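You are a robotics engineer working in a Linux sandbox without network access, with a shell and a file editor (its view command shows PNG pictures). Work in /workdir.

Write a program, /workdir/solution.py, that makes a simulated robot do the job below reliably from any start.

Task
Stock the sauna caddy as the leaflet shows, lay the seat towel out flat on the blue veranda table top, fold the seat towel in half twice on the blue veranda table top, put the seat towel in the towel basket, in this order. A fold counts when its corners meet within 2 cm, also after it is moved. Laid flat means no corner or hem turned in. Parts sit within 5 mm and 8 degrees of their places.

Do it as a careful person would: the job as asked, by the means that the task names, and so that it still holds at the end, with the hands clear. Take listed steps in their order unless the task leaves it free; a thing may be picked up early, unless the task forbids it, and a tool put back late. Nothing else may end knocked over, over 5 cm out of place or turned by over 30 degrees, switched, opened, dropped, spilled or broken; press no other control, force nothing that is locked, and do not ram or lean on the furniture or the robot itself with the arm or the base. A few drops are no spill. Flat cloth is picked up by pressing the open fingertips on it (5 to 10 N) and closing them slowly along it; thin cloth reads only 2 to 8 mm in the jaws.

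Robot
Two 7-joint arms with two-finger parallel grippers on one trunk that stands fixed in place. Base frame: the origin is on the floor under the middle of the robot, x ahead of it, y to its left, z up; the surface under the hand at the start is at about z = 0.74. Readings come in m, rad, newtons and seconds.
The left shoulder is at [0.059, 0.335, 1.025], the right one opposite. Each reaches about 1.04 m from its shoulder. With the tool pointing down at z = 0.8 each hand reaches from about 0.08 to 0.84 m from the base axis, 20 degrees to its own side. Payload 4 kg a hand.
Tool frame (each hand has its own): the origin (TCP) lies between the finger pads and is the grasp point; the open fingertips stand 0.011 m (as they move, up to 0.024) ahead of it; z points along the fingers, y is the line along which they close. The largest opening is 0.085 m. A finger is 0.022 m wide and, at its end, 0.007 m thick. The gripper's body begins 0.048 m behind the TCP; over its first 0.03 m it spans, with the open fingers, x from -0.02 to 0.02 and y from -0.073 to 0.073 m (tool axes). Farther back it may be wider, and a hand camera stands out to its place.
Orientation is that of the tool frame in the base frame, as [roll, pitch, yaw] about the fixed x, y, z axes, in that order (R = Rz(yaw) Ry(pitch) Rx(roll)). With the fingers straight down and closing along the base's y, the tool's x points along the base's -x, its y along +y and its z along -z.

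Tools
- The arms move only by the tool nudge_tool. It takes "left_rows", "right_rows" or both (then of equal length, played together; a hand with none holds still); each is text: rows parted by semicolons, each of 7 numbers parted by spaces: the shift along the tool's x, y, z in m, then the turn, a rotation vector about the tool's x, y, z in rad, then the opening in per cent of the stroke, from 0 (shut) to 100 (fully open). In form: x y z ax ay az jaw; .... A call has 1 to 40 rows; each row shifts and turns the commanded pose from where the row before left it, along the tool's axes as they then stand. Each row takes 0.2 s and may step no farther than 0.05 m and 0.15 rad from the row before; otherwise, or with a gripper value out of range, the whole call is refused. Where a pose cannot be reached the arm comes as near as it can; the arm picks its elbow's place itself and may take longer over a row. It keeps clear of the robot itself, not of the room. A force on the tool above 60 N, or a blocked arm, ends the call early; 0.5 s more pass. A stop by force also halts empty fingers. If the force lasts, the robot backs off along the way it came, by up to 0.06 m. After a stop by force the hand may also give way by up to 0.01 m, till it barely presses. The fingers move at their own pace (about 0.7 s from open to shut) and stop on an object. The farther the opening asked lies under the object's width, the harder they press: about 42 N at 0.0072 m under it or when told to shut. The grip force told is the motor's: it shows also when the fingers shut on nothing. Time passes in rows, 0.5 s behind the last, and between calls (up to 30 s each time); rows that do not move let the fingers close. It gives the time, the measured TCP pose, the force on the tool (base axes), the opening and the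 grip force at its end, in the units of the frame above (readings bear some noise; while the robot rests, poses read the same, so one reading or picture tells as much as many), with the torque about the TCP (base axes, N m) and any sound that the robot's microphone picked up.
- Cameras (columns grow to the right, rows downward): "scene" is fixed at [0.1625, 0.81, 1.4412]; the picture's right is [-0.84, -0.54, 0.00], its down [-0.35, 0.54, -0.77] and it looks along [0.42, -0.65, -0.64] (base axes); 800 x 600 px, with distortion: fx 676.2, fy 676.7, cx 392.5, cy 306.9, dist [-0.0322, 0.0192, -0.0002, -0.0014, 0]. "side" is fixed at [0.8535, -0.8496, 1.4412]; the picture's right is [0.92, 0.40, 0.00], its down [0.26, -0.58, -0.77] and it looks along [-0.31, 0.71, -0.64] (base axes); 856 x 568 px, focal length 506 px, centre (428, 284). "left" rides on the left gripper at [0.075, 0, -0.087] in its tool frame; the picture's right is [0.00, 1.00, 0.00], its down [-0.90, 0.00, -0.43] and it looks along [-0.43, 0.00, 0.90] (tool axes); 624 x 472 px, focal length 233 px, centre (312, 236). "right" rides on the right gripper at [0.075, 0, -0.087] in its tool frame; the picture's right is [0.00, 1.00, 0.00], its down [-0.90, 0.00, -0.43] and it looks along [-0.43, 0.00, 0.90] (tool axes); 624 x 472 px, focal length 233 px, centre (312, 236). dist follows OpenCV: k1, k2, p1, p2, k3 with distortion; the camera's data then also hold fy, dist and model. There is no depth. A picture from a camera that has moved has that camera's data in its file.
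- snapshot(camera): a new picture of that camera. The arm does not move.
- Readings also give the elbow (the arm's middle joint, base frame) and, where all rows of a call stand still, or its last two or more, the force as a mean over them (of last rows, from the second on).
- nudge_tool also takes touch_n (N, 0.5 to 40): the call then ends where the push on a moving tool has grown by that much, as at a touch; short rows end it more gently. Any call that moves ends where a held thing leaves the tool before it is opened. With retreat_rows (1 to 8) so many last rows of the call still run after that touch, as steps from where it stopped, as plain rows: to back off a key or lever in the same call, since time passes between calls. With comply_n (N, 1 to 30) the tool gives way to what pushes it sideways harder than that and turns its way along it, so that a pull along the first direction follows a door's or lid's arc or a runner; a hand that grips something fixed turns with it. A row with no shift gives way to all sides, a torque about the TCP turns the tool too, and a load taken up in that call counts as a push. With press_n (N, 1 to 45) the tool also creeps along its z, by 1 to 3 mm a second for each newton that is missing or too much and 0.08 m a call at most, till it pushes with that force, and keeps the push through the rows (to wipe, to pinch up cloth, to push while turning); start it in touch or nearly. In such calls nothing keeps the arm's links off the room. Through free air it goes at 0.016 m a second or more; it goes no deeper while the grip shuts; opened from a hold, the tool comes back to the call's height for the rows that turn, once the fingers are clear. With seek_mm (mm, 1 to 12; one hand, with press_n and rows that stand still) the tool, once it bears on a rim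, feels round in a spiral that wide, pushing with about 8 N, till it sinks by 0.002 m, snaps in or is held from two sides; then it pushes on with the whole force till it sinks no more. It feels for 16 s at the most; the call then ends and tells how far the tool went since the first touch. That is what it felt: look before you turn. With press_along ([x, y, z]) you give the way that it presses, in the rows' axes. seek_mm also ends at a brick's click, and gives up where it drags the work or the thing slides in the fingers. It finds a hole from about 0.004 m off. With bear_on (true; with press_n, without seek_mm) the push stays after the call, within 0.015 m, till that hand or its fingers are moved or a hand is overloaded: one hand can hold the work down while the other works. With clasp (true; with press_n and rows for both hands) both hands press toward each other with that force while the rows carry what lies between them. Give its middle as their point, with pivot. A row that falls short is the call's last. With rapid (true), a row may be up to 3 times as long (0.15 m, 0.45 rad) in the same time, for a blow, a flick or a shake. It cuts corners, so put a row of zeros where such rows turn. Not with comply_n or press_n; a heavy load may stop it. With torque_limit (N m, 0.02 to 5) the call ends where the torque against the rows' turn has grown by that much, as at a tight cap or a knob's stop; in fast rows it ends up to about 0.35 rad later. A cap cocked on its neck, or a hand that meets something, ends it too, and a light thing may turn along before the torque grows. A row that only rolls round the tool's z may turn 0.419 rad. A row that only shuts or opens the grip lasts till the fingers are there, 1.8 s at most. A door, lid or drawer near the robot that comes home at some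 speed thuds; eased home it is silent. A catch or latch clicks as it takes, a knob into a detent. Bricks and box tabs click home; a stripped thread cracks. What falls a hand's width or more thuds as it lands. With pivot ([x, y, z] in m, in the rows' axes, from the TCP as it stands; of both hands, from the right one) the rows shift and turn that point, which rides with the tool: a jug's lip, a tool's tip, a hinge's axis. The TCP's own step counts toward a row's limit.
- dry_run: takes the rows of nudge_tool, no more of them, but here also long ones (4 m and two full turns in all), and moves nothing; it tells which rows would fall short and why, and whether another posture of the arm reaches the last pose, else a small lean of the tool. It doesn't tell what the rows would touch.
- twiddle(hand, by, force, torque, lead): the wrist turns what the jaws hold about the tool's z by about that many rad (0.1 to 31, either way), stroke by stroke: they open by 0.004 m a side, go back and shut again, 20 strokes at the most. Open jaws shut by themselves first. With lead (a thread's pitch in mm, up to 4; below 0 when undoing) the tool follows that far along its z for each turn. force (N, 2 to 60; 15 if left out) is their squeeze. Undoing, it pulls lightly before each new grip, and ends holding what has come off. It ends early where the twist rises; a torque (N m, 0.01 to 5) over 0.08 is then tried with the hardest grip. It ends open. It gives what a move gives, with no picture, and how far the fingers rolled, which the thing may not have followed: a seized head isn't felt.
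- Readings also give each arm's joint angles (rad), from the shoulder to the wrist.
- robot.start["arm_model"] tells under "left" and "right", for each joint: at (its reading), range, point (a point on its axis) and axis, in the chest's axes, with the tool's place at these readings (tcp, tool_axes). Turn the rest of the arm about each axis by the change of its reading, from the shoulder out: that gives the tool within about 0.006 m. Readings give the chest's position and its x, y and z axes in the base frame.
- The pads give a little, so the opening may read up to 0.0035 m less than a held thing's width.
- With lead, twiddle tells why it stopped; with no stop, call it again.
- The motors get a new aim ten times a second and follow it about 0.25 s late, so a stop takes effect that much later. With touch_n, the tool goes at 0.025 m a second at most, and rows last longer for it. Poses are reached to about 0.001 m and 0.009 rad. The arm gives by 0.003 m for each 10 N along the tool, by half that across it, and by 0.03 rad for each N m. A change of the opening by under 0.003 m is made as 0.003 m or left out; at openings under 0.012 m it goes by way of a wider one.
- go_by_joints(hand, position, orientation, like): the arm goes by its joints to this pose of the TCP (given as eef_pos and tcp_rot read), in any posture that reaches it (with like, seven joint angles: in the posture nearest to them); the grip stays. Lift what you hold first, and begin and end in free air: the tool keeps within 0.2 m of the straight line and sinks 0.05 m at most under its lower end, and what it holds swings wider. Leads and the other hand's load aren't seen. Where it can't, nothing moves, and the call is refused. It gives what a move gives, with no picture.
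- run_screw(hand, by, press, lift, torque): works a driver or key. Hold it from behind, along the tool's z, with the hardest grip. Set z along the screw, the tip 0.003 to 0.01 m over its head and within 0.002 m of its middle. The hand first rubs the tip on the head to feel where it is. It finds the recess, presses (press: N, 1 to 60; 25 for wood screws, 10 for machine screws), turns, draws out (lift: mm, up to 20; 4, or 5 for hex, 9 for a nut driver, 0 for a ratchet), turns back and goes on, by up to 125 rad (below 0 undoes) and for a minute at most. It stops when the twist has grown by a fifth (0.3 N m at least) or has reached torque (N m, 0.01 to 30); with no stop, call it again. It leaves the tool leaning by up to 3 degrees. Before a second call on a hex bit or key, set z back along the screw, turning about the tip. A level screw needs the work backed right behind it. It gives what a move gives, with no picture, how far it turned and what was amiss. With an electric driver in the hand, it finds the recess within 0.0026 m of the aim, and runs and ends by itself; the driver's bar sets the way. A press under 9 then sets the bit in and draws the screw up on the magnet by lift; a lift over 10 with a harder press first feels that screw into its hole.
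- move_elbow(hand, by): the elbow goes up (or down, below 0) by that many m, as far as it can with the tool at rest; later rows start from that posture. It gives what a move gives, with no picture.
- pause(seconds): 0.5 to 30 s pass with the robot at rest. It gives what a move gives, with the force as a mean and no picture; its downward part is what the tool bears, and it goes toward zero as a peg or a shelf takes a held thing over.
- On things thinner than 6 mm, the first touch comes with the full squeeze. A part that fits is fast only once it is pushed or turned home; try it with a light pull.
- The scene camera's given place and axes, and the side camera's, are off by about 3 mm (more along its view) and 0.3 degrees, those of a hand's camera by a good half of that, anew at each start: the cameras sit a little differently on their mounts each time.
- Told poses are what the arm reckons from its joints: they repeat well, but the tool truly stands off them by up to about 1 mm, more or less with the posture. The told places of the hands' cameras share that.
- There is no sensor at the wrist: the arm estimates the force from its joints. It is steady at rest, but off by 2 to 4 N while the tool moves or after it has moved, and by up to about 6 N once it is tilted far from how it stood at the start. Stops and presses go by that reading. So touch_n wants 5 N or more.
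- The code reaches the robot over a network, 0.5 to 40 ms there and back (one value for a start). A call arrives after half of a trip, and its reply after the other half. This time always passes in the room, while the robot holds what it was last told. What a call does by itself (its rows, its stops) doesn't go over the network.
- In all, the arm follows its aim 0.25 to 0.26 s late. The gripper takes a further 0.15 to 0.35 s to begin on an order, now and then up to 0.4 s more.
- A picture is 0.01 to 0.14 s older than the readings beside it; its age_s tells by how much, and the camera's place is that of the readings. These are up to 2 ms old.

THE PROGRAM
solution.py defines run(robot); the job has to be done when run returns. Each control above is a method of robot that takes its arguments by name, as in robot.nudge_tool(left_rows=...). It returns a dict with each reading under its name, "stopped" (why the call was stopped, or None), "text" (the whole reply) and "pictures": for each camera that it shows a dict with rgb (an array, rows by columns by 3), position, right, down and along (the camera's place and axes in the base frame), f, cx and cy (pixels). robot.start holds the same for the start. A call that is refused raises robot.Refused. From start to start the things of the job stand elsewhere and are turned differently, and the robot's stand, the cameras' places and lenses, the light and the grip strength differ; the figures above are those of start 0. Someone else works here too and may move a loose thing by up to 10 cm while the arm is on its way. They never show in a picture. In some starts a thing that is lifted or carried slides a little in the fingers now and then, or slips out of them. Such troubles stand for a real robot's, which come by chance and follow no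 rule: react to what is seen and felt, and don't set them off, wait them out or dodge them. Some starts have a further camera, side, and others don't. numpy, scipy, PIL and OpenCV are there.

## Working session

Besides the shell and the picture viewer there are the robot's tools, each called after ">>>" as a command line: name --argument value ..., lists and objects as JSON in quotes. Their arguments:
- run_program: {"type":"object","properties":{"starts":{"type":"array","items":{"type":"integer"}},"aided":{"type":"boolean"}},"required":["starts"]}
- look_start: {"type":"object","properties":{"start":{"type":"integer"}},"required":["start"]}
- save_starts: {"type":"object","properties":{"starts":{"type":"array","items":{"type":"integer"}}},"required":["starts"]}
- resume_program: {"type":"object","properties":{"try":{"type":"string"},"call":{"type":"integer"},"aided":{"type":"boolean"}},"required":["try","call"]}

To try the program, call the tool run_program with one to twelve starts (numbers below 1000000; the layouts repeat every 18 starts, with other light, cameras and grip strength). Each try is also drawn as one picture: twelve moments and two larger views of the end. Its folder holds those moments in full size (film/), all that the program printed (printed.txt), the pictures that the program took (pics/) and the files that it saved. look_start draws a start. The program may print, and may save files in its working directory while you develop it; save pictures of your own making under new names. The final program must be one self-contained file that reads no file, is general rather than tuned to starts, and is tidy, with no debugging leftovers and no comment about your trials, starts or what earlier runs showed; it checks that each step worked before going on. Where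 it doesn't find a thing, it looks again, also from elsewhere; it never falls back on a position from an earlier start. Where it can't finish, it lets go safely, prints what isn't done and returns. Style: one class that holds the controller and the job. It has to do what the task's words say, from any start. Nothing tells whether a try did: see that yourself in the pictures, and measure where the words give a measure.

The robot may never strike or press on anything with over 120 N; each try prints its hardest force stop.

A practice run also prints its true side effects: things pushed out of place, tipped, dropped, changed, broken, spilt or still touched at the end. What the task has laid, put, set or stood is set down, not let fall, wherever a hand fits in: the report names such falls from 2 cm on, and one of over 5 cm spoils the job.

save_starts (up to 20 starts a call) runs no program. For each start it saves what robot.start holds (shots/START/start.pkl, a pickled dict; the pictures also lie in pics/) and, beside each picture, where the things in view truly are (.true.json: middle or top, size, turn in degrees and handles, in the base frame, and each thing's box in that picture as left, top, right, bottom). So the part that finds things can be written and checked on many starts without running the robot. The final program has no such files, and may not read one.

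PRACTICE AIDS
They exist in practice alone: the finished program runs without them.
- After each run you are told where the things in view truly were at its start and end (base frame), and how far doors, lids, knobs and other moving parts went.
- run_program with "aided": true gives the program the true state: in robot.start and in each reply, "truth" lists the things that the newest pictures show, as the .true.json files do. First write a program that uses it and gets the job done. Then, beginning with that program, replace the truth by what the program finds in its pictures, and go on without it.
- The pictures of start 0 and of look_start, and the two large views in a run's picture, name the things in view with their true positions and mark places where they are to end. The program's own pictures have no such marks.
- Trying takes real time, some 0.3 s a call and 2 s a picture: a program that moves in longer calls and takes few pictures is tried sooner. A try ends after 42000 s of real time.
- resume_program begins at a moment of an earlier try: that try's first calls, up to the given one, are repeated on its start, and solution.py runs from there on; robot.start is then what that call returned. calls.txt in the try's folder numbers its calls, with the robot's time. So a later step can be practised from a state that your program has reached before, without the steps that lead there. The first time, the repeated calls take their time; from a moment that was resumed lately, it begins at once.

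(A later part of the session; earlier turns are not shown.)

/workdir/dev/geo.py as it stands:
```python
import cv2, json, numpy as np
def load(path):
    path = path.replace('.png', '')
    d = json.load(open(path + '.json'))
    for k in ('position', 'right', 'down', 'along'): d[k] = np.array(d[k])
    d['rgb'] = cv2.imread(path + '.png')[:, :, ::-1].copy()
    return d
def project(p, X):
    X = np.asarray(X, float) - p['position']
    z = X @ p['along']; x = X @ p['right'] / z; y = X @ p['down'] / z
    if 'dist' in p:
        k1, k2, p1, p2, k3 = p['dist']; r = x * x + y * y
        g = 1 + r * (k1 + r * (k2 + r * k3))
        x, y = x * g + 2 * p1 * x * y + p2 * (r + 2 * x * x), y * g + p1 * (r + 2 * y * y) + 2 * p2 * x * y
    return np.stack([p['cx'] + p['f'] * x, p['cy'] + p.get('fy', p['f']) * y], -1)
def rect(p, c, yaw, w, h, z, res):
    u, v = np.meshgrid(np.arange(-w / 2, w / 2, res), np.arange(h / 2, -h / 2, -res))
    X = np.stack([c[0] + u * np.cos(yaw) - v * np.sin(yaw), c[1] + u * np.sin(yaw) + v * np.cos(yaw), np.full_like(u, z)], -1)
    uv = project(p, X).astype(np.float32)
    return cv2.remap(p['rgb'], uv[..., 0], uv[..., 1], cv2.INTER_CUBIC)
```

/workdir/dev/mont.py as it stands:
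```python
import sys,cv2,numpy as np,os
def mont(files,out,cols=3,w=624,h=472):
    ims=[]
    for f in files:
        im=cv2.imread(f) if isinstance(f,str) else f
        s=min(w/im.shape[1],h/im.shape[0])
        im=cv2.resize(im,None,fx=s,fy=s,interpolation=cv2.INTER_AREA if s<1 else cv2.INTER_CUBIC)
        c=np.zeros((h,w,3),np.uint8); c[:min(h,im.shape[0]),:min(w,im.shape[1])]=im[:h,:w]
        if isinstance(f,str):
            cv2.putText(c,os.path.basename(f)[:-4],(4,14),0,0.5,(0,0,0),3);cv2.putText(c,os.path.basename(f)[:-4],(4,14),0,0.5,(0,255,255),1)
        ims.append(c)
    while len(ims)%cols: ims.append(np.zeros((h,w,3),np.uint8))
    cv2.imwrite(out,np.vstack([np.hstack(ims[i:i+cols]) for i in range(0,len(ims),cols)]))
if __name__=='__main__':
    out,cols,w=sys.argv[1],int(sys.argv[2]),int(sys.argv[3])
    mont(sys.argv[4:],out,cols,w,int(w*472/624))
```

```bash
cd /workdir && sed -n 985,1340p dev/core.py
```

```text
        """Put the parts in their holes in the leaflet's order, looking anew after each setback."""
        for turn in range(10):
            if self.take_stock(turn):
                for part in PARTS[len(self.stocked):]:
                    if part not in self.loose or not self.stock(part):
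                        self.note("SETBACK", part.name)
                        break
                    del self.loose[part]
                    self.stocked.append(part)
                else:
                    return True
        return False

    # ---- seeing the towel ----

    def room(self, points):
        """How far table points lie from the front edge, the basket, the caddy and the leaflet."""
        def from_box(frame, size):
            return np.linalg.norm(np.maximum(np.abs(within(frame, points)) - np.array(size[:2]) / 2, 0), axis=-1)

        stand = np.r_[placed(self.leaflet, (0.2, 0.0)), self.leaflet[2]]
        return np.stack([points[..., 0] - self.front, from_box(self.basket, BASKET), from_box(self.caddy, CADDY_SIZE),
                         from_box(stand, (0.4, LEAFLET[1]))], -1)

    def look_down(self, hand, place, z):
        """A picture of the table round a place, at which the fingers point from a height."""
        away = unit(place - SHOULDER[hand][:2])
        yaw = SIDE[hand] * max(0.0, SIDE[hand] * bearing(away) + 0.25)
        for back in np.arange(0, 0.3, 0.01):
            pose = self.leaning(hand, place - back * away, z - TABLE, yaw, STROKE)
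            if (z - TABLE) * np.linalg.norm(tool_axes(pose)[:2, 2]) < back + 0.005:
                break
        self.go(hand, pose, rest=2)
        return self.look(hand)

    def find_site(self):
        """Find the basket and the table's edge, and choose where the towel is to lie. Returns whether that worked."""
        for turn in range(4):
            shift = 0.05 * min(turn, 1) * heading(2.4 * turn)
            views = [self.look_down("right", shift + place, 1.12) for place in ((0.36, -0.2), (0.55, -0.3))]
            front, (basket, contrast) = table_front(views[0]), find_basket(views)
            self.note("front", front, "basket", basket, round(contrast, 2))
            if front is not None and contrast > 0.4:
                self.front, self.basket = front, basket
                sites = plane_grid((0.35, -0.25), (0.65, 0.25), 0.005).reshape(-1, 2)
                spare = self.room(sites[:, None] + spaced(SQUARE * TOWEL[::-1], 0.02)).min(1) - (0.055, 0.08, 0.09, 0.06)
                crowding = np.sum(np.minimum(spare, 0) ** 2, axis=1) + 0.02 * np.sum((sites - (0.48, 0.0)) ** 2, axis=1)
                self.site = sites[np.argmin(crowding)]
                self.note("site", self.site, spare[np.argmin(crowding)])
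                self.park("right")
                return True
        return False

    def map_towel(self, view):
        grid = plane_grid((self.front, self.basket[1] - 0.2), (self.front + TABLE_DEPTH - 0.05, self.caddy[1] + 0.1), CELL)
        room = self.room(grid)
        blueness = sample(view["tint"], project(view, raised(grid, TABLE)))[..., 1]
        wood = cv2.dilate(np.uint8(blueness < np.percentile(blueness, 80) - 0.55), np.ones((5, 5))) > 0
        return map_cloth(view, grid, np.all(room >= (0.005, 0.0, 0.008, 0.008), axis=-1) & ~(wood & (room[..., 1] < 0.05)))

    def see_towel(self, place, z=1.13, hand="left"):
        """Look at the towel, from higher up or farther aside until all of it shows."""
        cloth = None
        for turn in range(4):
            cloth = self.map_towel(self.look_down(hand, place + (0.01, 0.0), min(z + 0.04 * turn, 1.2)))
            if cloth is None:
                place = self.site + 0.12 * heading(2.4 * turn)
            elif cloth.cut:
                place = (cloth.outline.min(0) + cloth.outline.max(0)) / 2
            else:
                break
        self.tell("round")
        return cloth

    def follow_basket(self):
        """Look where the basket stands now."""
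        basket, contrast = find_basket([self.look_down("right", self.basket[:2], 1.08)], *(self.basket + np.outer((-1, 1), (0.13, 0.13, 0.6))))
        self.note("basket now", np.round(1000 * (basket - self.basket)), round(contrast, 2))
        if contrast > 0.4:
            self.basket = basket

    # ---- handling the towel ----

    def leaning(self, hand, place, lift, yaw, gap, tilt=(0.0, 0.0), other=None):
        """The most upright reachable pose with the fingertips over a place, clear of the other arm if its pose is given.

        Near the table both fingertips stay equally high, but for a tilt that is asked."""
        azimuth = bearing(np.subtract(place, SHOULDER[hand][:2]))
        yaw = azimuth + SIDE[hand] * np.clip(SIDE[hand] * (yaw - azimuth), 0.13, 5.95)
        away = heading(azimuth - yaw) * np.sign(np.linalg.norm(place - 0.32 * np.array(tilt) - SHOULDER[hand][:2]) - 0.35)
        ways = [unit(away * (1, 0)), away] if lift < 0.03 and (gap > 0.037 or place[0] < self.front + 0.03) else [away]
        for way, lean in ((way, lean) for way in ways for lean in np.arange(0, 0.6 if way[1] == 0 else 1.2, 0.02)):
            slope = np.sin(lean) * way + tilt @ spin(yaw)
            ahead, aside = unit(slope) * min(np.linalg.norm(slope), 0.94)
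            pose = Pose(0, 0, 0, yaw, np.arcsin(ahead / np.sqrt(1 - aside ** 2)), np.arcsin(aside), gap)
            axes = tool_axes(pose)
            tips = raised(place, TABLE + lift + np.abs(axes[2, :2]) @ (0.011, gap / 2 + 0.005))
            pose = Pose(*(tips - tip_reach(gap) * axes[:, 2]), *pose[3:])
            clear = other is None or cdist([wrist(pose)], forearm(OTHER[hand], other)).min() > 0.115
            if clear and self.spare_reach(hand, pose) > 0.012:
                break
        return pose

    def nearest_yaw(self, hand, place, way):
        """The yaw nearest to the hand's own in which its fingers close along a way."""
        yaws = [self.wrist_yaw(hand, place, bearing(way) + turn) for turn in (np.pi / 2, -np.pi / 2)]
        return sorted(yaws, key=lambda choice: abs(choice[0] - self.goal[hand].yaw) + 10 * (choice[1] < 0))[0][0]

    def fits(self, hand, pose):
        """Whether a hand reaches a pose and has room there."""
        posts = self.obstacles(None)
        posts = posts[np.linalg.norm(posts[:, :2] - pose[:2], axis=1) < 0.2]
        return self.spare_reach(hand, pose) > 0.01 and self.clearance(pose, box_points(hand_boxes(pose.gap), 0.02), posts) > 0.004

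    def apart(self, *poses):
        """The least distance between the hands in two poses."""
        one, other = (pose[:3] + box_points(hand_boxes(pose.gap), 0.025) @ tool_axes(pose).T for pose in poses)
        return cdist(one, other).min()

    def park(self, *hands):
        """Take empty hands up and out of the way."""
        paths = {}
        for hand in hands:
            now = self.goal[hand]
            paths[hand] = [now if now.z > 0.88 else self.leaning(hand, now[:2], 0.13, now.yaw, now.gap),
                           self.park_pose(hand)._replace(gap=STROKE)]
        arrived = self.move(paths)
        for hand in hands:
            if not arrived or np.abs(np.subtract(self.state[hand + "_joint angles"], POSTURE)[[0, 2, 4]]).max() > 0.9:
                self.note("HOME", hand, self.state[hand + "_joint angles"])
                self.home(hand)

    def make_way_for(self, hand):
        """Swing the other arm out, so that a hand can work all over the table."""
        self.park(*SIDE)
        self.go(OTHER[hand], Pose(0.3, -0.6 * SIDE[hand], 1.12, -1.1 * SIDE[hand]))

    def hands_at(self, hold, gap):
        """Both hands' poses in a hold. Close together they lean apart, and the nearer one gives way to the other."""
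        line = heading(hold.angle)
        places = {hand: hold[:2] + SIDE[hand] * hold.span / 2 * line for hand in SIDE}
        far, near = sorted(SIDE, key=lambda hand: -places[hand][0])
        splay, tilt, inward = 2.5 * (0.17 - hold.span), hold.tilt * forward(hold), SIDE[near] * line
        poses = {far: self.leaning(far, places[far], hold.lift, hold.angle + self.twist[far], gap, tilt + max(splay, hold.splay) * inward)}
        splay = max(2 * splay - tool_axes(poses[far])[:2, 2] @ inward, hold.splay)
        poses[near] = self.leaning(near, places[near], hold.lift, hold.angle + self.twist[near], gap, tilt - splay * inward, poses[far])
        return {hand: poses[hand] for hand in SIDE}

    def carry(self, *holds, gap=0.0, pace=0.04, **options):
        """Lead both hands together through some holds. Returns whether they arrived."""
        steps = []
        for hold in holds:
            change = np.subtract(hold, self.hold)
            count = int(np.ceil(max((np.linalg.norm(change[:3]) + abs(change[4]) / 2) / pace, abs(change[3]) / 0.1, 1)))
            steps += [self.hands_at(Hold(*(self.hold + change * (k + 1) / count)), gap) for k in range(count)]
            self.hold = hold
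        return self.move({hand: [step[hand] for step in steps] for hand in SIDE}, **options)

    def fingertips(self, hand):
        """Where a hand's shut fingertips are, as x, y and height over the table."""
        place, axes = self.tool(hand)
        return place + tip_reach(0) * axes[:, 2] - TABLE * UP

    def measure_hold(self):
        """Take the hold from where the shut fingertips are."""
        self.hold = hold_between(*map(self.fingertips, SIDE))

    def grips(self, *hands):
        return all(self.goal[hand].gap == 0 and 0.0007 < self.width(hand) < 0.014 for hand in hands)

    def pinch(self, poses, drift=(0.0, 0.0), most=STROKE):
        """Close the fingertips slowly along the cloth and ease it off the table. Returns whether all hands have cloth.

        With a drift, the hands move that way as they close, so that the fingers on that side stand still."""
        closing = {}
        for hand, pose in poses.items():
            self.go(hand, pose._replace(z=pose.z - 0.006), touch_n=6)
            self.note("touch", hand, np.round(pose, 3), round(self.tool(hand)[0][2] - pose.z, 4))
            gaps = np.linspace(pose.gap, 0.0, 1 + round(pose.gap / 0.0056))
            late = np.r_[gaps[0], gaps[:-1]]  # the fingers follow a row behind the arm
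            sag = np.abs(tool_axes(pose)[2, 1:]) @ [late / 2, [tip_reach(gap) for gap in late]]
            levels = self.tool(hand)[0][2] - 0.0035 + 0.8 * (sag - sag[0])
            places = pose[:2] + np.outer(pose.gap - late, drift) / 2 + np.outer(np.arange(len(gaps)) % 2, 0.001 * heading(pose.yaw))
            closing[hand] = [Pose(*place, z, *pose[3:6], gap) for place, z, gap in zip(places, levels, gaps)]
        self.move(closing, rest=3, stroking=True)
        self.note("shut", [(self.width(hand), self.state[hand + "_ft_force"]) for hand in poses])
        if max(map(self.width, poses)) > most:
            self.peek(*poses)
            return False
        self.move({hand: [path[-1]._replace(z=path[-1].z + rise) for rise in np.geomspace(0.0015, 0.02, 9)]
                   for hand, path in closing.items()}, rest=1)
        self.note("eased", [self.width(hand) for hand in poses])
        self.peek(*poses)
        return self.grips(*poses)

    def drop(self, *hands):
        """Open the fingers where they are and leave."""
        self.move({hand: [self.goal[hand]._replace(z=self.goal[hand].z + 0.001, gap=0.03)] for hand in hands}, rest=3)
        self.park(*hands)

    def pinch_tip(self, hand, tip, inward):
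        """Pinch the cloth just inside a tip of its outline, and deeper in if that fails."""
        for depth in (0.02, 0.035, 0.06):
            place = tip + depth * inward
            pose = self.leaning(hand, place, 0.0, self.nearest_yaw(hand, place, inward), 0.04)
            if self.fits(hand, pose) and pose.x > self.front + 0.015 and self.apart(pose, self.goal[OTHER[hand]]) > 0.03:
                above = self.leaning(hand, place, 0.14, pose.yaw, pose.gap)
                if self.go(hand, above, pose._replace(z=pose.z + 0.04)) and self.pinch({hand: pose}):
                    return True
                self.set_gap(hand, 0.04, rest=2)
                self.go(hand, above)
        return False

    def choose_twist(self, holds, gap):
        """Turn each hand's camera inward or outward, so that both have room in some holds. Returns whether they do."""
        options = {hand: [] for hand in SIDE}
        for halves in range(-1, 4):
            self.twist = {hand: SIDE[hand] * np.pi * halves for hand in SIDE}
            for hand in SIDE:
                poses = [self.hands_at(hold, gap)[hand] for hold in holds]
                strain = max(abs(pose.yaw - hold.angle - self.twist[hand]) for pose, hold in zip(poses, holds))
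                if strain < 0.5 and all(self.fits(hand, pose) for pose in poses):
                    options[hand].append((self.twist[hand], 0.05 * strain + 0.0005 * halves, poses))
        best = -np.inf
        for (left, left_cost, left_poses), (right, right_cost, right_poses) in product(*options.values()):
            apart = min(0.05, *map(self.apart, left_poses, right_poses))
            if apart > 0.02 and apart - left_cost - right_cost > best:
                best, self.twist = apart - left_cost - right_cost, {"left": left, "right": right}
        return best > -np.inf

    def plan_lay(self, grip, gap, end, way, length, sweep):
        """The holds that lift cloth till a length hangs free, draw it down along a way to an end and sweep on from there.

        Away from the robot it is drawn up over the table's edge, which combs its free hem out.
        Returns None where the hands have no room."""
        if way[0] > 0.5:
            high = Hold(max(self.front - 0.04, CROSSBAR + 0.016), end.y, length + 0.05, end.angle, grip.span)
            down = [high._replace(lift=length - 0.065), high._replace(x=self.front + 0.02, lift=length - 0.06),
                    high._replace(x=self.front + 0.45 * length, lift=0.72 * length)]
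        else:
            high = Hold(*(end[:2] - (length + 0.035) * way), length + 0.05, end.angle, grip.span)
            down = [high._replace(lift=length + 0.012), shifted(high, 0.05 * way)._replace(lift=length - 0.012)]
        plan = Lay(grip, [Hold(*(2 * np.array(grip[:2]) + high[:2]) / 3, high.lift, grip.angle, grip.span), high],
                   down + [shifted(end, -0.02 * way, 0.022), end], [shifted(end, ahead * way)._replace(lift=lift) for ahead, lift in sweep])
        if grip.x - grip.span / 2 * abs(np.cos(grip.angle)) > self.front + 0.012 and self.choose_twist([grip, *plan.up, *plan.down, *plan.off], gap):
            return plan
        self.note("no room", np.round(grip, 3), np.round(end, 3))
        return None

    def approach(self, hold, gap):
        """Bring both open hands over a hold. Returns whether they got there."""
        self.park(*SIDE)
        self.hold = READY
        ready = self.move({hand: [pose] for hand, pose in self.hands_at(self.hold, gap).items()})
        ready = ready and self.carry(hold._replace(lift=0.14), gap=gap)
        self.hold = hold._replace(lift=0.02)
        return ready

    def pinch_pair(self, hold, gap, most=0.009):
        """Pinch the cloth at both places of a hold, whose tilt pins it under the forward or the rear fingers.

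        Returns whether both jaws have cloth."""
        poses, drift = self.hands_at(hold, gap), np.sign(hold.tilt) * forward(hold)
        ready = self.approach(hold, gap) and self.move({hand: [pose._replace(z=pose.z + 0.025)] for hand, pose in poses.items()}, rest=1)
        self.hold = shifted(self.hold, gap / 2 * drift)
        return ready and self.pinch(poses, drift, most)

    def lay(self, plan, gap):
        """Pinch the cloth and carry out a planned lay. Returns whether both hands kept it to the end."""
        if not self.pinch_pair(plan.grip, gap):
            self.drop(*SIDE)
            return False
        held = self.carry(self.hold._replace(lift=0.05), *plan.up, rest=5) and self.grips(*SIDE)
        self.note("hung", held, [self.width(hand) for hand in SIDE])
        held = held and self.carry(plan.down[0], pace=0.02, rest=1)
        if held and self.carry(*plan.down[1:], pace=0.025) and self.grips(*SIDE):
            self.release(*plan.off)
            return True
        self.abandon()
        return False

    def release(self, hold, *sweep):
        """Open the fingers on the way to a hold, sweep on through more holds, and leave."""
        self.carry(hold, gap=0.03, rest=3)
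        if sweep:
            self.carry(*sweep, gap=0.03, pace=0.012)
        self.carry(self.hold._replace(lift=0.15, tilt=0.0), gap=0.03)
        self.park(*SIDE)

    def abandon(self):
        """Set down in the clear whatever the hands still hold."""
        holding = [hand for hand in SIDE if self.grips(hand)]
        if holding and all(self.goal[hand].gap == 0 for hand in SIDE):
            self.measure_hold()
            aside = sum(SIDE[hand] for hand in holding) * self.hold.span / 2
            self.carry(self.hold._replace(lift=max(self.hold.lift, 0.25)),
                       Hold(self.site[0], self.site[1] - aside / 2, 0.4, np.pi / 2, self.hold.span))
        if len(holding) == 2:
            self.carry(Hold(self.site[0] + 0.08, self.site[1], 0.02, np.pi / 2, min(self.hold.span, 0.3)))
        elif holding:
            hand = holding[0]
            self.park(OTHER[hand])
            self.go(hand, *(self.leaning(hand, self.site + (ahead, SIDE[hand] * aside), lift, 0.0, 0.0)
                            for ahead, aside, lift in ((0.0, -0.05, 0.4), (0.05, 0.12, 0.02))))
        self.drop(*SIDE)

    def draw_out(self, hand):
        """Hang the towel from one hand, draw it along the table, and pinch its tail with the other hand."""
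        way = np.array([0.0, SIDE[hand]])
        here, line = np.array(self.goal[hand][:2]), self.site + (0.02, 0.0)
        self.go(OTHER[hand], self.park_pose(OTHER[hand])._replace(y=line[1] - 0.45 * SIDE[hand], yaw=-0.6 * SIDE[hand]))
        self.go(hand, self.leaning(hand, (2 * here + line) / 3, 0.2, self.goal[hand].yaw, 0.0),
                self.leaning(hand, line - 0.18 * way, 0.55, 0.0, 0.0), rest=4)
        if not self.grips(hand):
            return False
        self.go(hand, *(self.leaning(hand, line + along * way, lift, 0.0, 0.0) for along, lift in ((0.0, 0.4), (0.19, 0.19), (0.23, 0.16))),
                pace=0.035)
        cloth = self.map_towel(self.look_down(OTHER[hand], line - 0.16 * way + (0.03, 0.0), 1.02)) if self.grips(hand) else None
        self.tell("kite")
        if cloth is None:
            return False
        tail = find_tip(cloth, -way)
        corners = [corner for corner in find_corners(cloth) if (corner[0] - tail[0]) @ way < 0.05]
        self.note("corners", np.round(corners, 3).tolist())
        return self.pinch_tip(OTHER[hand], *min(corners or [tail], key=lambda corner: corner[0] @ way))

    def stretch(self):
        """Lift the towel by both hands and part them until it is taut. Returns whether both still have it."""
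        self.measure_hold()
        self.twist = {hand: np.pi * np.round(self.goal[hand].yaw / np.pi) - np.pi / 2 for hand in SIDE}
        place = np.array(self.goal["left"][:2]), np.array(self.goal["right"][:2])
        self.move({hand: [self.leaning(hand, at, 0.17, self.twist[hand] + self.hold.angle, 0.0)] for hand, at in zip(SIDE, place)})
        self.hold = self.hold._replace(lift=0.17)
        if self.grips(*SIDE) and self.carry(Hold(*self.site, 0.3, np.pi / 2, min(self.hold.span, 0.3))):
            self.carry(self.hold._replace(span=0.51), touch_n=5)
            self.measure_hold()
            self.note("span", self.hold.span)
            self.carry(self.hold._replace(span=self.hold.span - 0.012))
        return self.grips(*SIDE)

    def open_heap(self, cloth, turn):
        """Take the towel by a tip and by the corner that then hangs lowest, and lay it down stretched between them."""
        middle = cloth.outline.mean(0)
        tips = sorted((find_tip(cloth, heading(angle)) for angle in np.arange(0, 2 * np.pi, np.pi / 8)),
                      key=lambda found: -np.linalg.norm(found[0] - middle))
        tips = [(tip, inward) for tip, inward in tips[2 * (turn % 4):]
                if np.all(self.room(tip + 0.02 * inward) > (0.02, 0.06, 0.07, 0.05))]
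        tip, inward = tips[0] if tips else (middle, unit(self.site - middle))
        hand = "left" if tip[1] > middle[1] else "right"
        self.park(*SIDE)
        if not self.pinch_tip(hand, tip, inward):
            return self.park(hand)
        for passes in range(3):
            if not (self.draw_out(hand) and self.stretch()):
                return self.abandon()
            if self.hold.span > 0.36 or passes == 2:
```

```bash
cd /workdir && sed -n 1340,1690p dev/core.py
```

```text
            if self.hold.span > 0.36 or passes == 2:
                break
            self.carry(self.hold._replace(lift=0.06, span=min(self.hold.span, 0.28)))
            self.drop(hand)
            hand = OTHER[hand]
        line = self.site + (0.11, 0.0) + np.arange(-0.3, 0.3, 0.005)[:, None] * (0, 1)
        free = line[np.all(self.room(line) > (0.0, 0.075, 0.085, 0.045), axis=1) | (np.abs(line - self.site)[:, 1] < 0.15)]
        end = Hold(*free.mean(0), 0.008, np.pi / 2, min(self.hold.span, np.ptp(free[:, 1])))
        if not self.carry(shifted(end, (-0.3, 0.0), 0.31)._replace(span=self.hold.span), shifted(end, (-0.12, 0.0), 0.12), end, pace=0.03):
            return self.abandon()
        self.release(end)

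    def lay_by_hem(self, cloth, hem, kind):
        """Take a hem with both hands and lay the towel out behind it. Returns whether there was room to try.

        The hands keep away from the corners, which would stay creased, except from sharp ones, where the layers meet."""
        line, depth, gap = hem.line, 0.046, 0.058
        inward = leftward(line[-1] - line[0])
        for margin, short in product((0.065, 0.035), depth + np.array([0.0, 0.02, 0.04])):
            ends = [spaced(way, 0.016 if unit(leg(cloth, way[0], 0.07)) @ unit(leg(cloth, way[0], -0.07)) > 0.35 else margin)[1]
                    for way in (line, line[::-1])]
            right, left = sorted(ends, key=lambda end: end[1] + 0.4 * end[0] * (line[0, 1] + line[-1, 1]) / 2)
            edge = hold_between(*raised([left, right], 0.0))
            facing = np.sign(inward @ forward(edge))
            grip = shifted(edge, (depth - gap / 2) * facing * forward(edge))._replace(tilt=0.05 * facing)
            angle = np.pi / 2 if kind != "side" else 0.0 if left[0] > right[0] else np.pi
            way = heading(angle + np.pi / 2 if kind == "side" else np.pi * (kind == "near"))
            ahead = np.sign(way @ heading(angle - np.pi / 2))
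            end = Hold(*(self.site + (hem.drop / 2 - short) * way), 0.01, angle, grip.span, LEAN * ahead)
            plan = self.plan_lay(grip, gap, end, way, hem.drop - depth + 0.015, ((0.004, 0.01), (0.05, 0.008)))
            if plan is not None:
                self.note("LAY", kind, "flip" if ahead * facing > 0 else "keep", way.round(), hem.drop, round(grip.span, 3))
                self.last_lay = kind
                self.balked = [] if self.lay(plan, gap) else self.balked + [kind]
                return True
        return False

    def stroke(self, hand, tip, way, floor):
        """The poses of a pinned stroke toward a tip, by opening, push and slope; None where the hand has no room."""
        for swerve, turn in product((0.0, 0.35, -0.35, 0.7, -0.7), (0.0, np.pi)):
            along = way @ spin(swerve)
            yaw, slack = self.wrist_yaw(hand, tip, self.nearest_yaw(hand, tip, along) + turn)

            def pose(gap, lift, rise):
                return self.leaning(hand, tip + (gap / 2 - PIN) * along, floor + lift + min(rise, 0.0), yaw, gap,
                                    rise / np.hypot(gap + 0.007, rise) * along)

            if slack > 0.08 and (floor or all(self.fits(hand, pose(gap, 0.0, 0.004)) for gap in (0.014, STROKE))):
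                return pose
        return None

    def iron(self, tips, floor=0.0):
        """Flatten tips of the cloth: one finger pins it, and as the jaws open the other one skims outward over the tip.

        `tips` has, for each hand, the point where a tip belongs, the way outward, and how deep it is turned in.
        The outer finger rises as it meets a turned-in tip, to turn it like a page, and ends by pressing it down."""
        strokes = {hand: self.stroke(hand, tip, way, floor) for hand, (tip, way, _) in tips.items()}
        strokes = {hand: pose for hand, pose in strokes.items() if pose}
        self.note("iron", list(strokes), [round(1000 * tips[hand][2]) for hand in strokes])
        gaps = np.arange(0.012, PIN - 0.004, 0.004)
        if not strokes or not self.move({hand: [pose(gaps[0], lift, SKIM) for lift in (0.1, 0.03)]
                                         for hand, pose in strokes.items()}, rest=1):
            return
        paths = {}
        for hand, pose in strokes.items():
            self.go(hand, pose(gaps[0], -0.004, SKIM), touch_n=6)
            level = self.tool(hand)[0][2] - pose(gaps[0], 0.0, SKIM).z - 0.002
            self.note("level", hand, round(level + 0.002, 4))
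            cut = tips[hand][2]
            rises = np.interp(gaps + 0.007 - PIN + 2 * cut, (0.003, 0.012), (0.0015, 0.011)) if cut else np.full(len(gaps), SKIM)
            steps = list(zip(gaps, rises)) + [(gaps[-1], rise) for rise in (rises[-1], SKIM, 0.0, -0.003, *[-0.005] * 4, SKIM)]
            paths[hand] = [pose(gap, level, rise)._replace(gap=next_gap) for (gap, rise), (next_gap, _) in zip(steps[:1] + steps, steps)]
        self.move(paths, rest=2, stroking=True)
        self.peek(*strokes)
        for lift in (0.03, 0.1):
            self.move({hand: [pose(steps[-1][0], lift, SKIM)] for hand, pose in strokes.items()})

    def smooth(self, cloth, corners, least):
        """Iron those corners of the flat towel that lack some least length, two at a time."""
        self.park(*SIDE)
        for edge in edges(corners, heading(0.0)):
            cuts = cdist(edge, cloth.outline).min(1)
            self.iron({hand: (tip, unit(np.sign(within(np.r_[corners.mean(0), bearing(edge[1] - edge[0])], tip)) @ spin(-bearing(edge[1] - edge[0]))),
                              max(cut, 0.014) * (cut > 0.007))
                       for hand, tip, cut in zip(("right", "left"), edge, cuts) if cut >= least})
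            self.peek(*SIDE)
        self.park(*SIDE)

    def lies_as(self, cloth, size, stray, misfit):
        """The corners, long side first, if the cloth lies as a rectangle of a size within some limits; otherwise None."""
        if cloth is None or cloth.cut:
            return None
        corners, strayed = fit_sheet(cloth)
        sides = np.linalg.norm(np.roll(corners, -1, 0) - corners, axis=1)
        first = int(sides[0] + sides[2] < sides[1] + sides[3])
        errors = np.roll(sides, -first) - np.tile(size, 2)
        self.note("sheet", np.round(errors * 1000), "stray", round(strayed * 1000, 1), "area", round(cloth.area / np.prod(size), 3))
        return np.roll(corners, -first, 0) if strayed < stray and np.abs(errors).max() < misfit else None

    def choose_lay(self, cloth, corners):
        """The kind of lay that best mends a towel which lies nearly flat.

        A lay opens what is turned up at the trailing hem; what is tucked under has to pass over the table's edge."""
        near, far = (cdist(edge, cloth.outline).min(1).max() > FLAT for edge in edges(corners, heading(0.0)))
        length, width = (np.linalg.norm(np.diff(edges(corners, heading(angle)), axis=1), axis=-1).min() for angle in (0.0, np.pi / 2))
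        if self.last_lay == "flip" and (far or width < TOWEL[1] - 0.01):
            return "near"
        if length < TOWEL[0] - 0.012:
            return "flip" if self.last_lay == "side" and width > TOWEL[1] - 0.01 and not near else "far" if self.last_lay == "side" else "side"
        if self.last_lay != "far" and (near or not far and self.last_lay != "near"):
            return "far"
        return "near" if self.last_lay == "far" and width < TOWEL[1] - 0.01 else "flip"

    def spread(self, cloth, turn, wish):
        """Open the towel further: by a hem where one shows, if possible with the kind of lay wished for, otherwise by its tips."""
        options = []
        for hem in find_hems(cloth) if self.stalled < 3 else []:
            far = leftward(hem.line[-1] - hem.line[0])[0] < 0
            for kind in ["side"] if hem.drop == TOWEL[0] else ["far"] if far else ["near", "flip"]:
                liking = (kind == wish) + 0.15 * (kind == "far") - 0.1 * (kind == "flip") - 0.2 * (kind == self.last_lay)
                options.append((hem.merit + liking - 0.6 * self.balked.count(kind), hem, kind))
        options.sort(key=lambda option: -option[0])
        self.note("hems", wish, [(np.round(hem.line[[0, -1]], 3).tolist(), round(float(merit), 2), kind) for merit, hem, kind in options[:3]])
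        if any(self.lay_by_hem(cloth, hem, kind) for _, hem, kind in options[:10]):
            self.stalled = self.stalled + 1 if cloth.area < 0.75 * np.prod(TOWEL) else 0
        else:
            self.stalled, self.last_lay = 0, None
            self.open_heap(cloth, turn)

    def lay_flat(self):
        """Open the towel out until it lies flat. Returns its corners, or None."""
        smoothed, unseen = False, 0
        for turn in range(30):
            self.park(*SIDE)
            cloth = self.see_towel(self.site)
            unseen += cloth is None
            if unseen > 2 or self.state["t"] > PATIENCE:
                break
            corners = self.lies_as(cloth, TOWEL, 0.07, 0.05)
            lack = 1.0 if corners is None else cdist(corners, cloth.outline).min(1).max()
            if not smoothed and 0.006 < lack < 0.045 and self.lies_as(cloth, TOWEL, 0.045, 0.014) is not None:
                self.note("STEP smooth", lack)
                self.smooth(cloth, corners, 0.006)
                smoothed = True
            elif lack < FLAT and self.lies_as(cloth, TOWEL, FLAT + 0.001, 0.012) is not None:
                self.inspect("flat")
                return corners
            elif cloth is not None:
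                self.spread(cloth, turn, None if corners is None else self.choose_lay(cloth, corners))
                smoothed = False
        return None

    # ---- folding and stowing ----

    def slide(self, steps):
        """Rest the fingertips on the towel and slide it along through the hands' poses in some steps. Returns whether they arrived."""
        if not self.move({hand: [pose._replace(z=pose.z + 0.02)] for hand, pose in steps[0].items()}, rest=1):
            return False
        paths = {}
        for hand, pose in steps[0].items():
            self.go(hand, pose._replace(z=pose.z - 0.01), touch_n=5)
            level = self.tool(hand)[0][2] - pose.z - 0.002
            self.note("level", hand, round(level + 0.002, 4))
            paths[hand] = [step[hand]._replace(z=step[hand].z + level) for step in steps]
        return self.move(paths, pace=0.025, rest=1, stroking=True)

    def scoop(self, corners, layers):
        """Pull the towel's near edge out over the table's, lift it from below and take all its layers by their faces.

        Returns where the corners lay once they had been pulled along, or None if a hand has not got every layer."""
        self.note("seen", np.round(1000 * corners).tolist())
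        near, margin = edges(corners, heading(0.0))[0], 0.03 if layers == 1 else 0.021
        start = hold_between(*raised([inset(near, -margin), inset(near, margin)], 0.0))
        play = 0.06 + max(0.0, 0.5 * (self.front - NEAREST))
        corners = within(np.r_[start[:2], start.angle], corners)

        def hands(edge, inside, lift, gap, tilt):
            hold = shifted(edge, (inside + gap / 2 * np.sqrt(1 - tilt ** 2)) * forward(edge))
            return self.hands_at(hold._replace(lift=max(lift, layers * LAYER - max(tilt, 0.0) * gap), tilt=tilt), gap)

        self.twist = {"left": 0.0, "right": -np.pi} if layers == 1 else {"left": np.pi, "right": -2 * np.pi}
        if not self.approach(shifted(start, (0.02, 0.0)), 0.06):
            return self.park(*SIDE)
        for spare in STAGGER * (layers + np.array([-1, 1, 3])):
            brink = start._replace(x=self.front - OVERHANG - spare, y=np.clip(start.y, -play, play), angle=np.pi / 2)
            if not self.slide([hands(Hold(*step), -0.012, 0.0, 0.06, -0.04) for step in np.linspace(start, brink, 6)]):
                break
            self.true_corners("pulled")
            self.peek(*SIDE)
            steps = [hands(brink, inside + spare * (inside > 0.002), lift * (1 + spare / 0.04) if lift < 0 else lift, *rest)
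                     for inside, lift, *rest in SCOOP]
            self.move({hand: [late[hand]._replace(gap=step[hand].gap) for late, step in zip(steps, steps[1:])] for hand in SIDE},
                      rest=2, stroking=True)
            self.note("scooped", [self.width(hand) for hand in SIDE], self.state["stopped"])
            self.true_corners("scooped")
            self.peek(*SIDE)
            if self.grips(*SIDE) and min(map(self.width, SIDE)) > SQUEEZED[layers]:
                self.hold = shifted(brink, (SCOOP[-1, 0] + spare, 0.0), SCOOP[-1, 1])._replace(tilt=SCOOP[-1, 3])
                self.lip = LIP + spare
                return placed(np.r_[brink[:2], brink.angle], corners)
            self.move({hand: [hands(brink, inside + spare * (inside > 0.01), *rest)[hand] for inside, *rest in UNSCOOP] for hand in SIDE},
                      rest=1, stroking=True)
            start = brink
        return self.park(*SIDE)

    def let_down(self, way, *hands):
        """Let a scooped edge go, hand after hand, and tip it over along a way. The corners keep their place if theirs is the last."""
        holds = [shifted(self.hold, ahead * way, rise) for ahead, rise in LEAVE]
        for hand in hands:
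            poses = [self.hands_at(hold, 0.022)[hand] for hold in holds]
            self.go(hand, poses[0], rest=3)
            self.go(hand, *poses[1:], pace=0.012)
            self.true_corners("let " + hand)
        self.hold = holds[-1]
        self.carry(self.hold._replace(lift=0.15, tilt=0.0), gap=0.022)
        self.peek(*SIDE)
        self.park(*SIDE)

    def fold(self, corners, layers, size):
        """Bring the near edge, drawn taut, over onto the far one. Returns the corners of the folded towel, or None."""
        self.note("STEP fold", layers)
        corners = self.scoop(corners, layers)
        if corners is None:
            return None
        targets = edges(corners, heading(0.0))[1, ::-1]
        far = hold_between(*raised(targets, 0.009 + layers * LAYER))
        for lean in (1.0, 0.75, 0.5, 0.25, 0.0):
            end = shifted(far, -self.lip * forward(far))._replace(span=1.05 * self.hold.span, tilt=-0.55 * lean, splay=0.15 + 0.15 * lean)
            if all(self.fits(hand, pose) for hand, pose in self.hands_at(shifted(end, (LEAVE[2][0], 0.0), LEAVE[2][1]), 0.022).items()):
                break
        start, flap = np.array(self.hold._replace(span=end.span, splay=0.3)), (end.x - self.hold.x) / 2
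        swing = [Hold(*(start + end + before * (start - end)) / 2)._replace(lift=end.lift + high * flap, tilt=tilt * end.tilt)
                 for before, high, tilt in SWING]
        self.note("aim", np.round(1000 * corners).tolist(), np.round(end, 4))
        if not self.carry(*swing[:-3], pace=0.03, rest=2):
            return self.abandon()
        self.true_corners("over")
        slip = np.array([sight_corner(self.look(hand), target, SIDE[hand], TABLE + layers * LAYER) for hand, target in zip(SIDE, targets)]) - targets
        self.note("slip", np.round(1000 * slip).tolist())
        if layers > 1:  # as far as the sheet has slid toward the robot, so much more of it stands between the fingers
            ahead, aside = np.clip((1.8 * (slip[:, 0].mean() - 0.003), slip[0, 1] - 0.002), -0.03, 0.03)
            swing = [shifted(hold, (ahead, aside))._replace(angle=hold.angle + aside / flap) for hold in swing]
        if not self.carry(*swing[-3:], pace=0.018, rest=1):
            return self.abandon()
        held = self.grips(*SIDE)
        self.note("lean", lean, [self.width(hand) for hand in SIDE], np.round(self.hold, 4))
        self.true_corners("down")
        self.peek(*SIDE)
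        self.let_down(forward(far), "right", "left")
        cloth = self.see_towel(np.array([end.x - flap / 2, end.y]), 1.05)
        self.inspect("half" if layers == 1 else "quarter")
        return self.lies_as(cloth, size, 0.02, 0.024) if held else None

    def fold_once(self, corners):
        return self.fold(corners, 1, HALF)

    def fold_again(self, corners):
        """Turn the halved towel so that an end faces the robot, and fold that end over."""
        middle = edges(corners, heading(0.0)).mean(0)
        start = hold_between(*raised([inset(middle, -0.07), inset(middle, 0.07)], LAYER))
        spots = np.array([(self.front + HALF[0] / 2 + 0.012, share * 0.6 * (self.front - NEAREST)) for share in (0, -0.5, 0.5, -1, 1)])
        spare = self.room(spots[:, None] + spaced(SQUARE * HALF, 0.02))[..., 1:] - (0.07, 0.15, 0.05)
        turned = start._replace(x=spots[0, 0], angle=np.pi)
        holds = [Hold(*step) for step in np.linspace(start, turned, 12)]
        holds.append(turned._replace(y=spots[np.minimum(spare.min((1, 2)), 0).argmax(), 1]))
        self.note("STEP turn", holds[-1].y)
        if self.approach(start, STROKE) and self.slide([self.hands_at(hold, STROKE) for hold in holds]):
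            self.hold = holds[-1]
            self.carry(self.hold._replace(lift=0.1), READY, gap=STROKE)
        self.park(*SIDE)
        corners = self.lies_as(self.see_towel(np.array(holds[-1][:2]) - (0.04, 0.0)), HALF, 0.035, 0.035)
        self.inspect("half")
        return None if corners is None else self.fold(squared(corners, 1, HALF), 2, QUARTER)

    def spin_to(self, start, end, turn):
        """Slide the twice folded towel by its middle to a place, turning it on the way. Returns its corners, or None."""
        path = [self.leaning("right", start + share * (end - start), 2 * LAYER, share ** 2 * turn - max(turn, 0) - 0.3, STROKE)
                for share in np.linspace(0, 1, 8)]
        if self.go("right", path[0]._replace(z=path[0].z + 0.1)):
            self.slide([{"right": pose} for pose in path])
        self.rise("right", 0.88)
        cloth = self.see_towel(end, 1.0, "right")
        self.inspect("moved")
        return self.lies_as(cloth, QUARTER, 0.022, 0.028)

    def stow(self, corners):
        """Take the folded towel by the end where its corners meet and lay it in the basket. Returns whether it lies there."""
        self.note("STEP stow")
        self.park(*SIDE)
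        self.follow_basket()
        near, far = edges(corners, heading(0.0))[:, 1]
        corners = self.spin_to(corners.mean(0), np.array([self.front + 0.15, 0.0]), -np.pi - bearing(far - near))
        if corners is None or self.scoop(squared(corners, 0, QUARTER), 4) is None:
            return False
        length, grip = QUARTER[0] - self.lip, self.hold
        rises = [shifted(grip, (ahead * length, 0.0), high * length) for ahead, high in ((0.05, 0.15), (0.25, 0.5), (0.6, 0.9), (0.8, 1.3))]
        holds = [Hold(*placed(self.basket, (QUARTER[0] / 2 + 0.008 - gone * length, 0.0)), 0.018 + high * length,
                      self.basket[2] + np.pi / 2, grip.span, tilt) for gone, high, tilt in DESCENT]
        if not (self.carry(*rises, holds[0], pace=0.025, rest=3) and self.grips(*SIDE)):
            return self.abandon()
        self.true_corners("hung")
        self.peek(*SIDE)
        if not self.carry(*holds[1:], pace=0.02, rest=1):
            return self.abandon()
        self.true_corners("down")
        self.peek(*SIDE)
        self.let_down(-0.55 * forward(self.hold), "left", "right")
        corners = self.lies_as(self.see_towel(self.basket[:2], 1.0, "right"), QUARTER, 0.022, 0.028)
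        self.inspect("stowed")
        return True

    # ---- the whole job ----

    def tend_towel(self):
        """Lay the towel flat, fold it twice and stow it; after a step that went wrong, begin again by laying it flat."""
        for _ in range(6):
            self.done = 1
            corners = self.lay_flat()
            if corners is None:
                return
            for fold in (self.fold_once, self.fold_again):
                if corners is not None:
                    self.done += 1
                    corners = fold(corners)
            if corners is not None:
                self.done += 1
                if self.stow(corners):
                    self.done += 1
                    return

    def work(self):
        """Do the job, leave the hands clear, and say what is not done."""
        try:
            self.home("right")
            self.done = int(self.stock_caddy())
            self.note("STOCKED", self.done)
            self.park("left")
            if self.done and self.find_site():
                self.tend_towel()
            self.park(*SIDE)
        except self.robot.Refused as refusal:
            print("The robot refused a move:", refusal)
        if self.done < len(STEPS):
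            print("Not done:", "; ".join(STEPS[self.done:]))


def run(robot):
    SaunaJob(robot).work()
```

```bash
cd /workdir && cut -c1-260 runs/128_start58/log.txt | head -120
```

```text
[0 v-1 t356 r0] calibrated [0.492  0.4714 1.1146] 1 [ 0.1914 -1.818  -0.3119  2.8209  1.7972 -2.3337]
[0 v-1 t356 r0] leaflet [0.7498 0.3858 0.034 ]
[0 v-1 t356 r0] front 0.27400000000000013 basket [ 0.4853 -0.3782 -0.2935]
[0 v-1 t356 r0] site [0.5   0.045]
[0 v-1 t356 r0] STOCKED
[3 v0 t361 r3] T round open 0.98 top 0.752 [[0.323, 0.295, 0.741], [0.34, -0.134, 0.741], [0.667, -0.125, 0.741], [0.652, 0.298, 0.741]]
[3 v0 t361 r3] sheet [ 2. -4. -1.  2.] stray 6.2 area 1.004
[3 v0 t361 r3] STEP fold 1
[3 v0 t361 r3] seen [[323.0, 298.0], [341.0, -134.0], [667.0, -129.0], [655.0, 300.0]]
[8 v0 t372 r12] level left -0.001
[9 v0 t374 r16] level right -0.001
[11 v0 t376 r21] C pulled [[261, 292, 0], [261, -133, -3], [594, -140, 0], [596, 285, 0]] 0.749
[14 v2 t384 r42] scooped [0.0016, 0.0016] None
[15 v2 t384 r43] C scooped [[278, 282, 31], [275, -127, 29], [588, -145, 0], [595, 284, 0]] 0.772
[17 v4 t384 r44] aim [[261.0, 298.0], [261.0, -134.0], [587.0, -143.0], [593.0, 286.0]] [ 0.5689  0.0721  0.0114  1.5587  0.3909 -0.55    0.3   ]
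[19 v4 t390 r69] C over [[517, 291, 102], [516, -149, 114], [591, -145, 0], [592, 281, 0]] 0.86
[21 v6 t390 r71] slip [[0.0, -5.0], [5.0, -7.0]]
[22 v6 t393 r84] lean 1.0 [0.0016, 0.0016] [ 0.5689  0.0721  0.0114  1.5587  0.3909 -0.55    0.3   ]
[23 v6 t393 r85] C down [[576, 289, 16], [579, -150, 27], [592, -144, 0], [592, 281, 0]] 0.775
[28 v8 t396 r99] C let right [[576, 289, 16], [595, -142, 6], [592, -145, 0], [592, 281, 0]] 0.772
[31 v8 t399 r108] C let left [[585, 289, 1], [595, -142, 6], [592, -145, 0], [592, 281, 0]] 0.759
[35 v10 t404 r113] HOME left [-0.911, 0.639, -1.834, 1.529, 0.63, 1.763, 2.091]
[36 v10 t408 r115] HOME right [-0.932, 0.609, -1.798, 1.525, 0.595, 1.737, 2.142]
[39 v11 t414 r120] T round open 0.51 top 0.759 [[0.585, 0.289, 0.742], [0.595, -0.142, 0.747], [0.592, -0.145, 0.741], [0.592, 0.281, 0.741]]
[40 v11 t414 r121] C half [[585, 289, 1], [595, -142, 6], [592, -145, 0], [592, 281, 0]] 0.759
[40 v11 t414 r121] == half [ 7. 11.]
[40 v11 t414 r121] AT half 40
[40 v11 t414 r121] sheet [-0. -3.  4.  4.] stray 7.5 area 1.017
[40 v11 t414 r121] STEP turn 0.0
[45 v11 t426 r132] level left 0.0003
[46 v11 t427 r138] level right 0.0004
[51 v12 t445 r172] T round open 0.51 top 0.758 [[0.281, 0.075, 0.741], [0.714, 0.081, 0.747], [0.717, 0.078, 0.742], [0.289, 0.079, 0.741]]
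[51 v12 t445 r172] sheet [ 5.  3.  2. -2.] stray 4.6 area 1.022
[52 v12 t445 r173] C half [[281, 75, 0], [714, 81, 6], [717, 78, 1], [289, 79, 0]] 0.758
[52 v12 t445 r173] == half [7. 9.]
[52 v12 t445 r173] AT half 52
[52 v12 t445 r173] VAR E 2
[52 v12 t445 r173] seen [[290.0, -83.0], [720.0, -83.0], [720.0, 82.0], [290.0, 82.0]]
[57 v12 t461 r187] level left -0.0023
[58 v12 t463 r195] level right -0.0036
[60 v12 t465 r204] C pulled [[250, 76, -2], [686, 85, 6], [689, 82, 1], [258, 78, -1]] 0.756
[63 v14 t470 r226] scooped [0.0029, 0.0029] None
[64 v14 t470 r227] C scooped [[277, 82, 19], [678, 81, 6], [681, 79, 1], [274, 78, 26]] 0.781
[68 v16 t473 r237] C undone [[256, 83, -11], [678, 81, 6], [681, 79, 1], [259, 82, -9]] 0.749
[68 v16 t473 r237] VAR F 2
[68 v16 t473 r237] seen [[258.0, -83.0], [688.0, -83.0], [688.0, 82.0], [258.0, 82.0]]
[74 v16 t496 r251] level left -0.0023
[75 v16 t498 r256] level right -0.0033
[77 v16 t500 r262] C pulled [[256, 84, -10], [678, 81, 6], [681, 79, 1], [259, 83, -9]] 0.749
[80 v18 t506 r280] scooped [0.0081, 0.0039] None
[81 v18 t506 r281] C scooped [[284, 86, 25], [669, 76, 6], [672, 74, 1], [288, 85, 12]] 0.778
[85 v20 t509 r291] C undone [[258, 76, -16], [669, 76, 6], [672, 73, 1], [265, 80, -17]] 0.768
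[85 v20 t509 r291] VAR D 2
[85 v20 t509 r291] seen [[262.0, -83.0], [692.0, -83.0], [692.0, 82.0], [262.0, 82.0]]
[87 v20 t518 r296] HOME left [0.684, 0.059, 0.656, 1.571, -0.04, 1.524, 2.908]
[92 v20 t536 r307] level left -0.002
[93 v20 t538 r313] level right -0.0037
[95 v20 t540 r320] C pulled [[259, 76, -16], [669, 76, 6], [672, 73, 1], [264, 79, -17]] 0.767
[98 v22 t545 r339] scooped [0.0104, 0.0036] None
[99 v22 t545 r340] C scooped [[286, 84, 22], [668, 76, 6], [672, 73, 1], [288, 85, 17]] 0.778
[103 v24 t548 r349] C undone [[252, 78, -12], [668, 76, 6], [672, 73, 1], [264, 78, -15]] 0.767
[103 v24 t548 r349] VAR G 2
[103 v24 t548 r349] seen [[258.0, -83.0], [688.0, -83.0], [688.0, 82.0], [258.0, 82.0]]
[109 v24 t571 r365] level left -0.0021
[110 v24 t573 r370] level right -0.0035
[112 v24 t574 r377] C pulled [[251, 77, -13], [668, 76, 6], [672, 73, 1], [265, 78, -15]] 0.766
[115 v26 t580 r399] scooped [0.0036, 0.0039] None
[116 v26 t580 r400] C scooped [[300, 86, 15], [666, 76, 6], [670, 73, 1], [301, 82, 4]] 0.791
[120 v28 t583 r411] C undone [[280, 85, 1], [666, 76, 6], [670, 73, 1], [299, 83, 0]] 0.77
[120 v28 t583 r411] STEP fold 2
[120 v28 t583 r411] seen [[290.0, -83.0], [720.0, -83.0], [720.0, 82.0], [290.0, 82.0]]
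[122 v28 t592 r417] HOME right [0.646, 0.061, 0.613, 1.566, -0.037, 1.527, 2.906]
[127 v28 t610 r432] level left -0.0022
[128 v28 t612 r439] level right -0.0033
[130 v28 t614 r447] C pulled [[262, 89, -36], [640, 74, 6], [644, 71, 1], [279, 83, 1]] 0.749
[133 v30 t619 r469] scooped [0.0096, 0.0029] None
[134 v30 t619 r470] C scooped [[270, 87, -31], [625, 77, 6], [628, 74, 1], [303, 74, 0]] 0.766
[136 v32 t619 r471] aim [[259.0, -83.0], [689.0, -83.0], [689.0, 82.0], [259.0, 82.0]] [ 0.665  -0.0007  0.0138  1.5708  0.1292 -0.55    0.3   ]
[138 v32 t624 r493] C over [[584, 88, 85], [625, 77, 5], [628, 74, 1], [538, 11, 20]] 0.891
[140 v34 t624 r495] slip [[-50.0, -24.0], [-35.0, 10.0]]
[141 v34 t626 r506] lean 1.0 [0.0096, 0.0029] [ 0.635  -0.0267  0.0138  1.435   0.1292 -0.55    0.3   ]
[142 v34 t626 r507] C down [[601, 69, 8], [625, 77, 6], [628, 75, 0], [545, 15, 10]] 0.777
[147 v36 t630 r521] C let right [[602, 75, 6], [624, 78, 5], [628, 75, 0], [545, 17, 7]] 0.782
[150 v36 t633 r531] C let left [[624, 79, 3], [625, 78, 1], [628, 75, 0], [546, 20, 12]] 0.78
[154 v38 t643 r538] HOME right [-1.0, 0.335, -1.477, 1.525, 0.335, 1.58, 2.48]
[157 v39 t649 r542] T round open 0.22 top 0.78 [[0.624, 0.079, 0.744], [0.625, 0.078, 0.742], [0.628, 0.075, 0.741], [0.546, 0.02, 0.753]]
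[158 v39 t649 r543] C quarter [[624, 79, 3], [625, 78, 1], [628, 75, 0], [546, 20, 12]] 0.78
[158 v39 t649 r543] == quarter 99
[158 v39 t649 r543] AT quarter 158
[158 v39 t649 r543] sheet [-36.  11.   1.  -0.] stray 14.0 area 0.951
```

```bash
cd /workdir && cat dev/rd.py | head -30; python3 dev/rd.py runs/128_start58 4 480 13 14 15 16 17 18 19 20 21 22 23 24
```

```text
"""reading runs"""
import sys, glob, pickle, os
sys.path.insert(0, '/workdir/dev')
from core import *
import geo
from mont import mont
np.set_printoptions(suppress=True, linewidth=200, precision=4)
class _R: pass
def job(cls=SaunaJob):
    r = _R(); r.start = pickle.load(open('/workdir/shots/0/start.pkl', 'rb')); return cls(r)
class Run:
    def __init__(s, d, cls=SaunaJob):
        s.d = d if os.path.isdir(d) else glob.glob('/workdir/runs/' + d)[0]
        s.meta = pickle.load(open(s.d + '/views.pkl', 'rb'))
        s.files = [f for f in sorted(glob.glob(s.d + '/pics/*.png'), key=lambda f: int(os.path.basename(f).split('_')[0])) if not os.path.basename(f).startswith('000') and ('left' in f[-10:] or 'right' in f[-10:])]
        s.files = s.files[len(s.files) - len(s.meta):]
        s.j = job(cls)
    def view(s, i):
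        m = s.meta[i]; s.j.mount[m['hand']] = m['mount']
        v = s.j.make_view(m['hand'], geo.load(s.files[i]), m['tool'], m['gap']); v['meta'] = m
        return v
    def bgr(s, i):
        im = cv2.imread(s.files[i]); cv2.putText(im, f'v{i}', (4, 460), 0, 0.8, (0, 255, 255), 2); return im
if __name__ == '__main__':
    r = Run(sys.argv[1]); cols = int(sys.argv[2]); w = int(sys.argv[3]); idx = []
    for a in sys.argv[4:]:
        idx += list(range(int(a.split(':')[0]), min(len(r.meta), int(a.split(':')[1])))) if ':' in a else [int(a)]
    mont([r.bgr(i) for i in idx], '/workdir/v/a.png', cols, w, int(w * 472 / 624))
```

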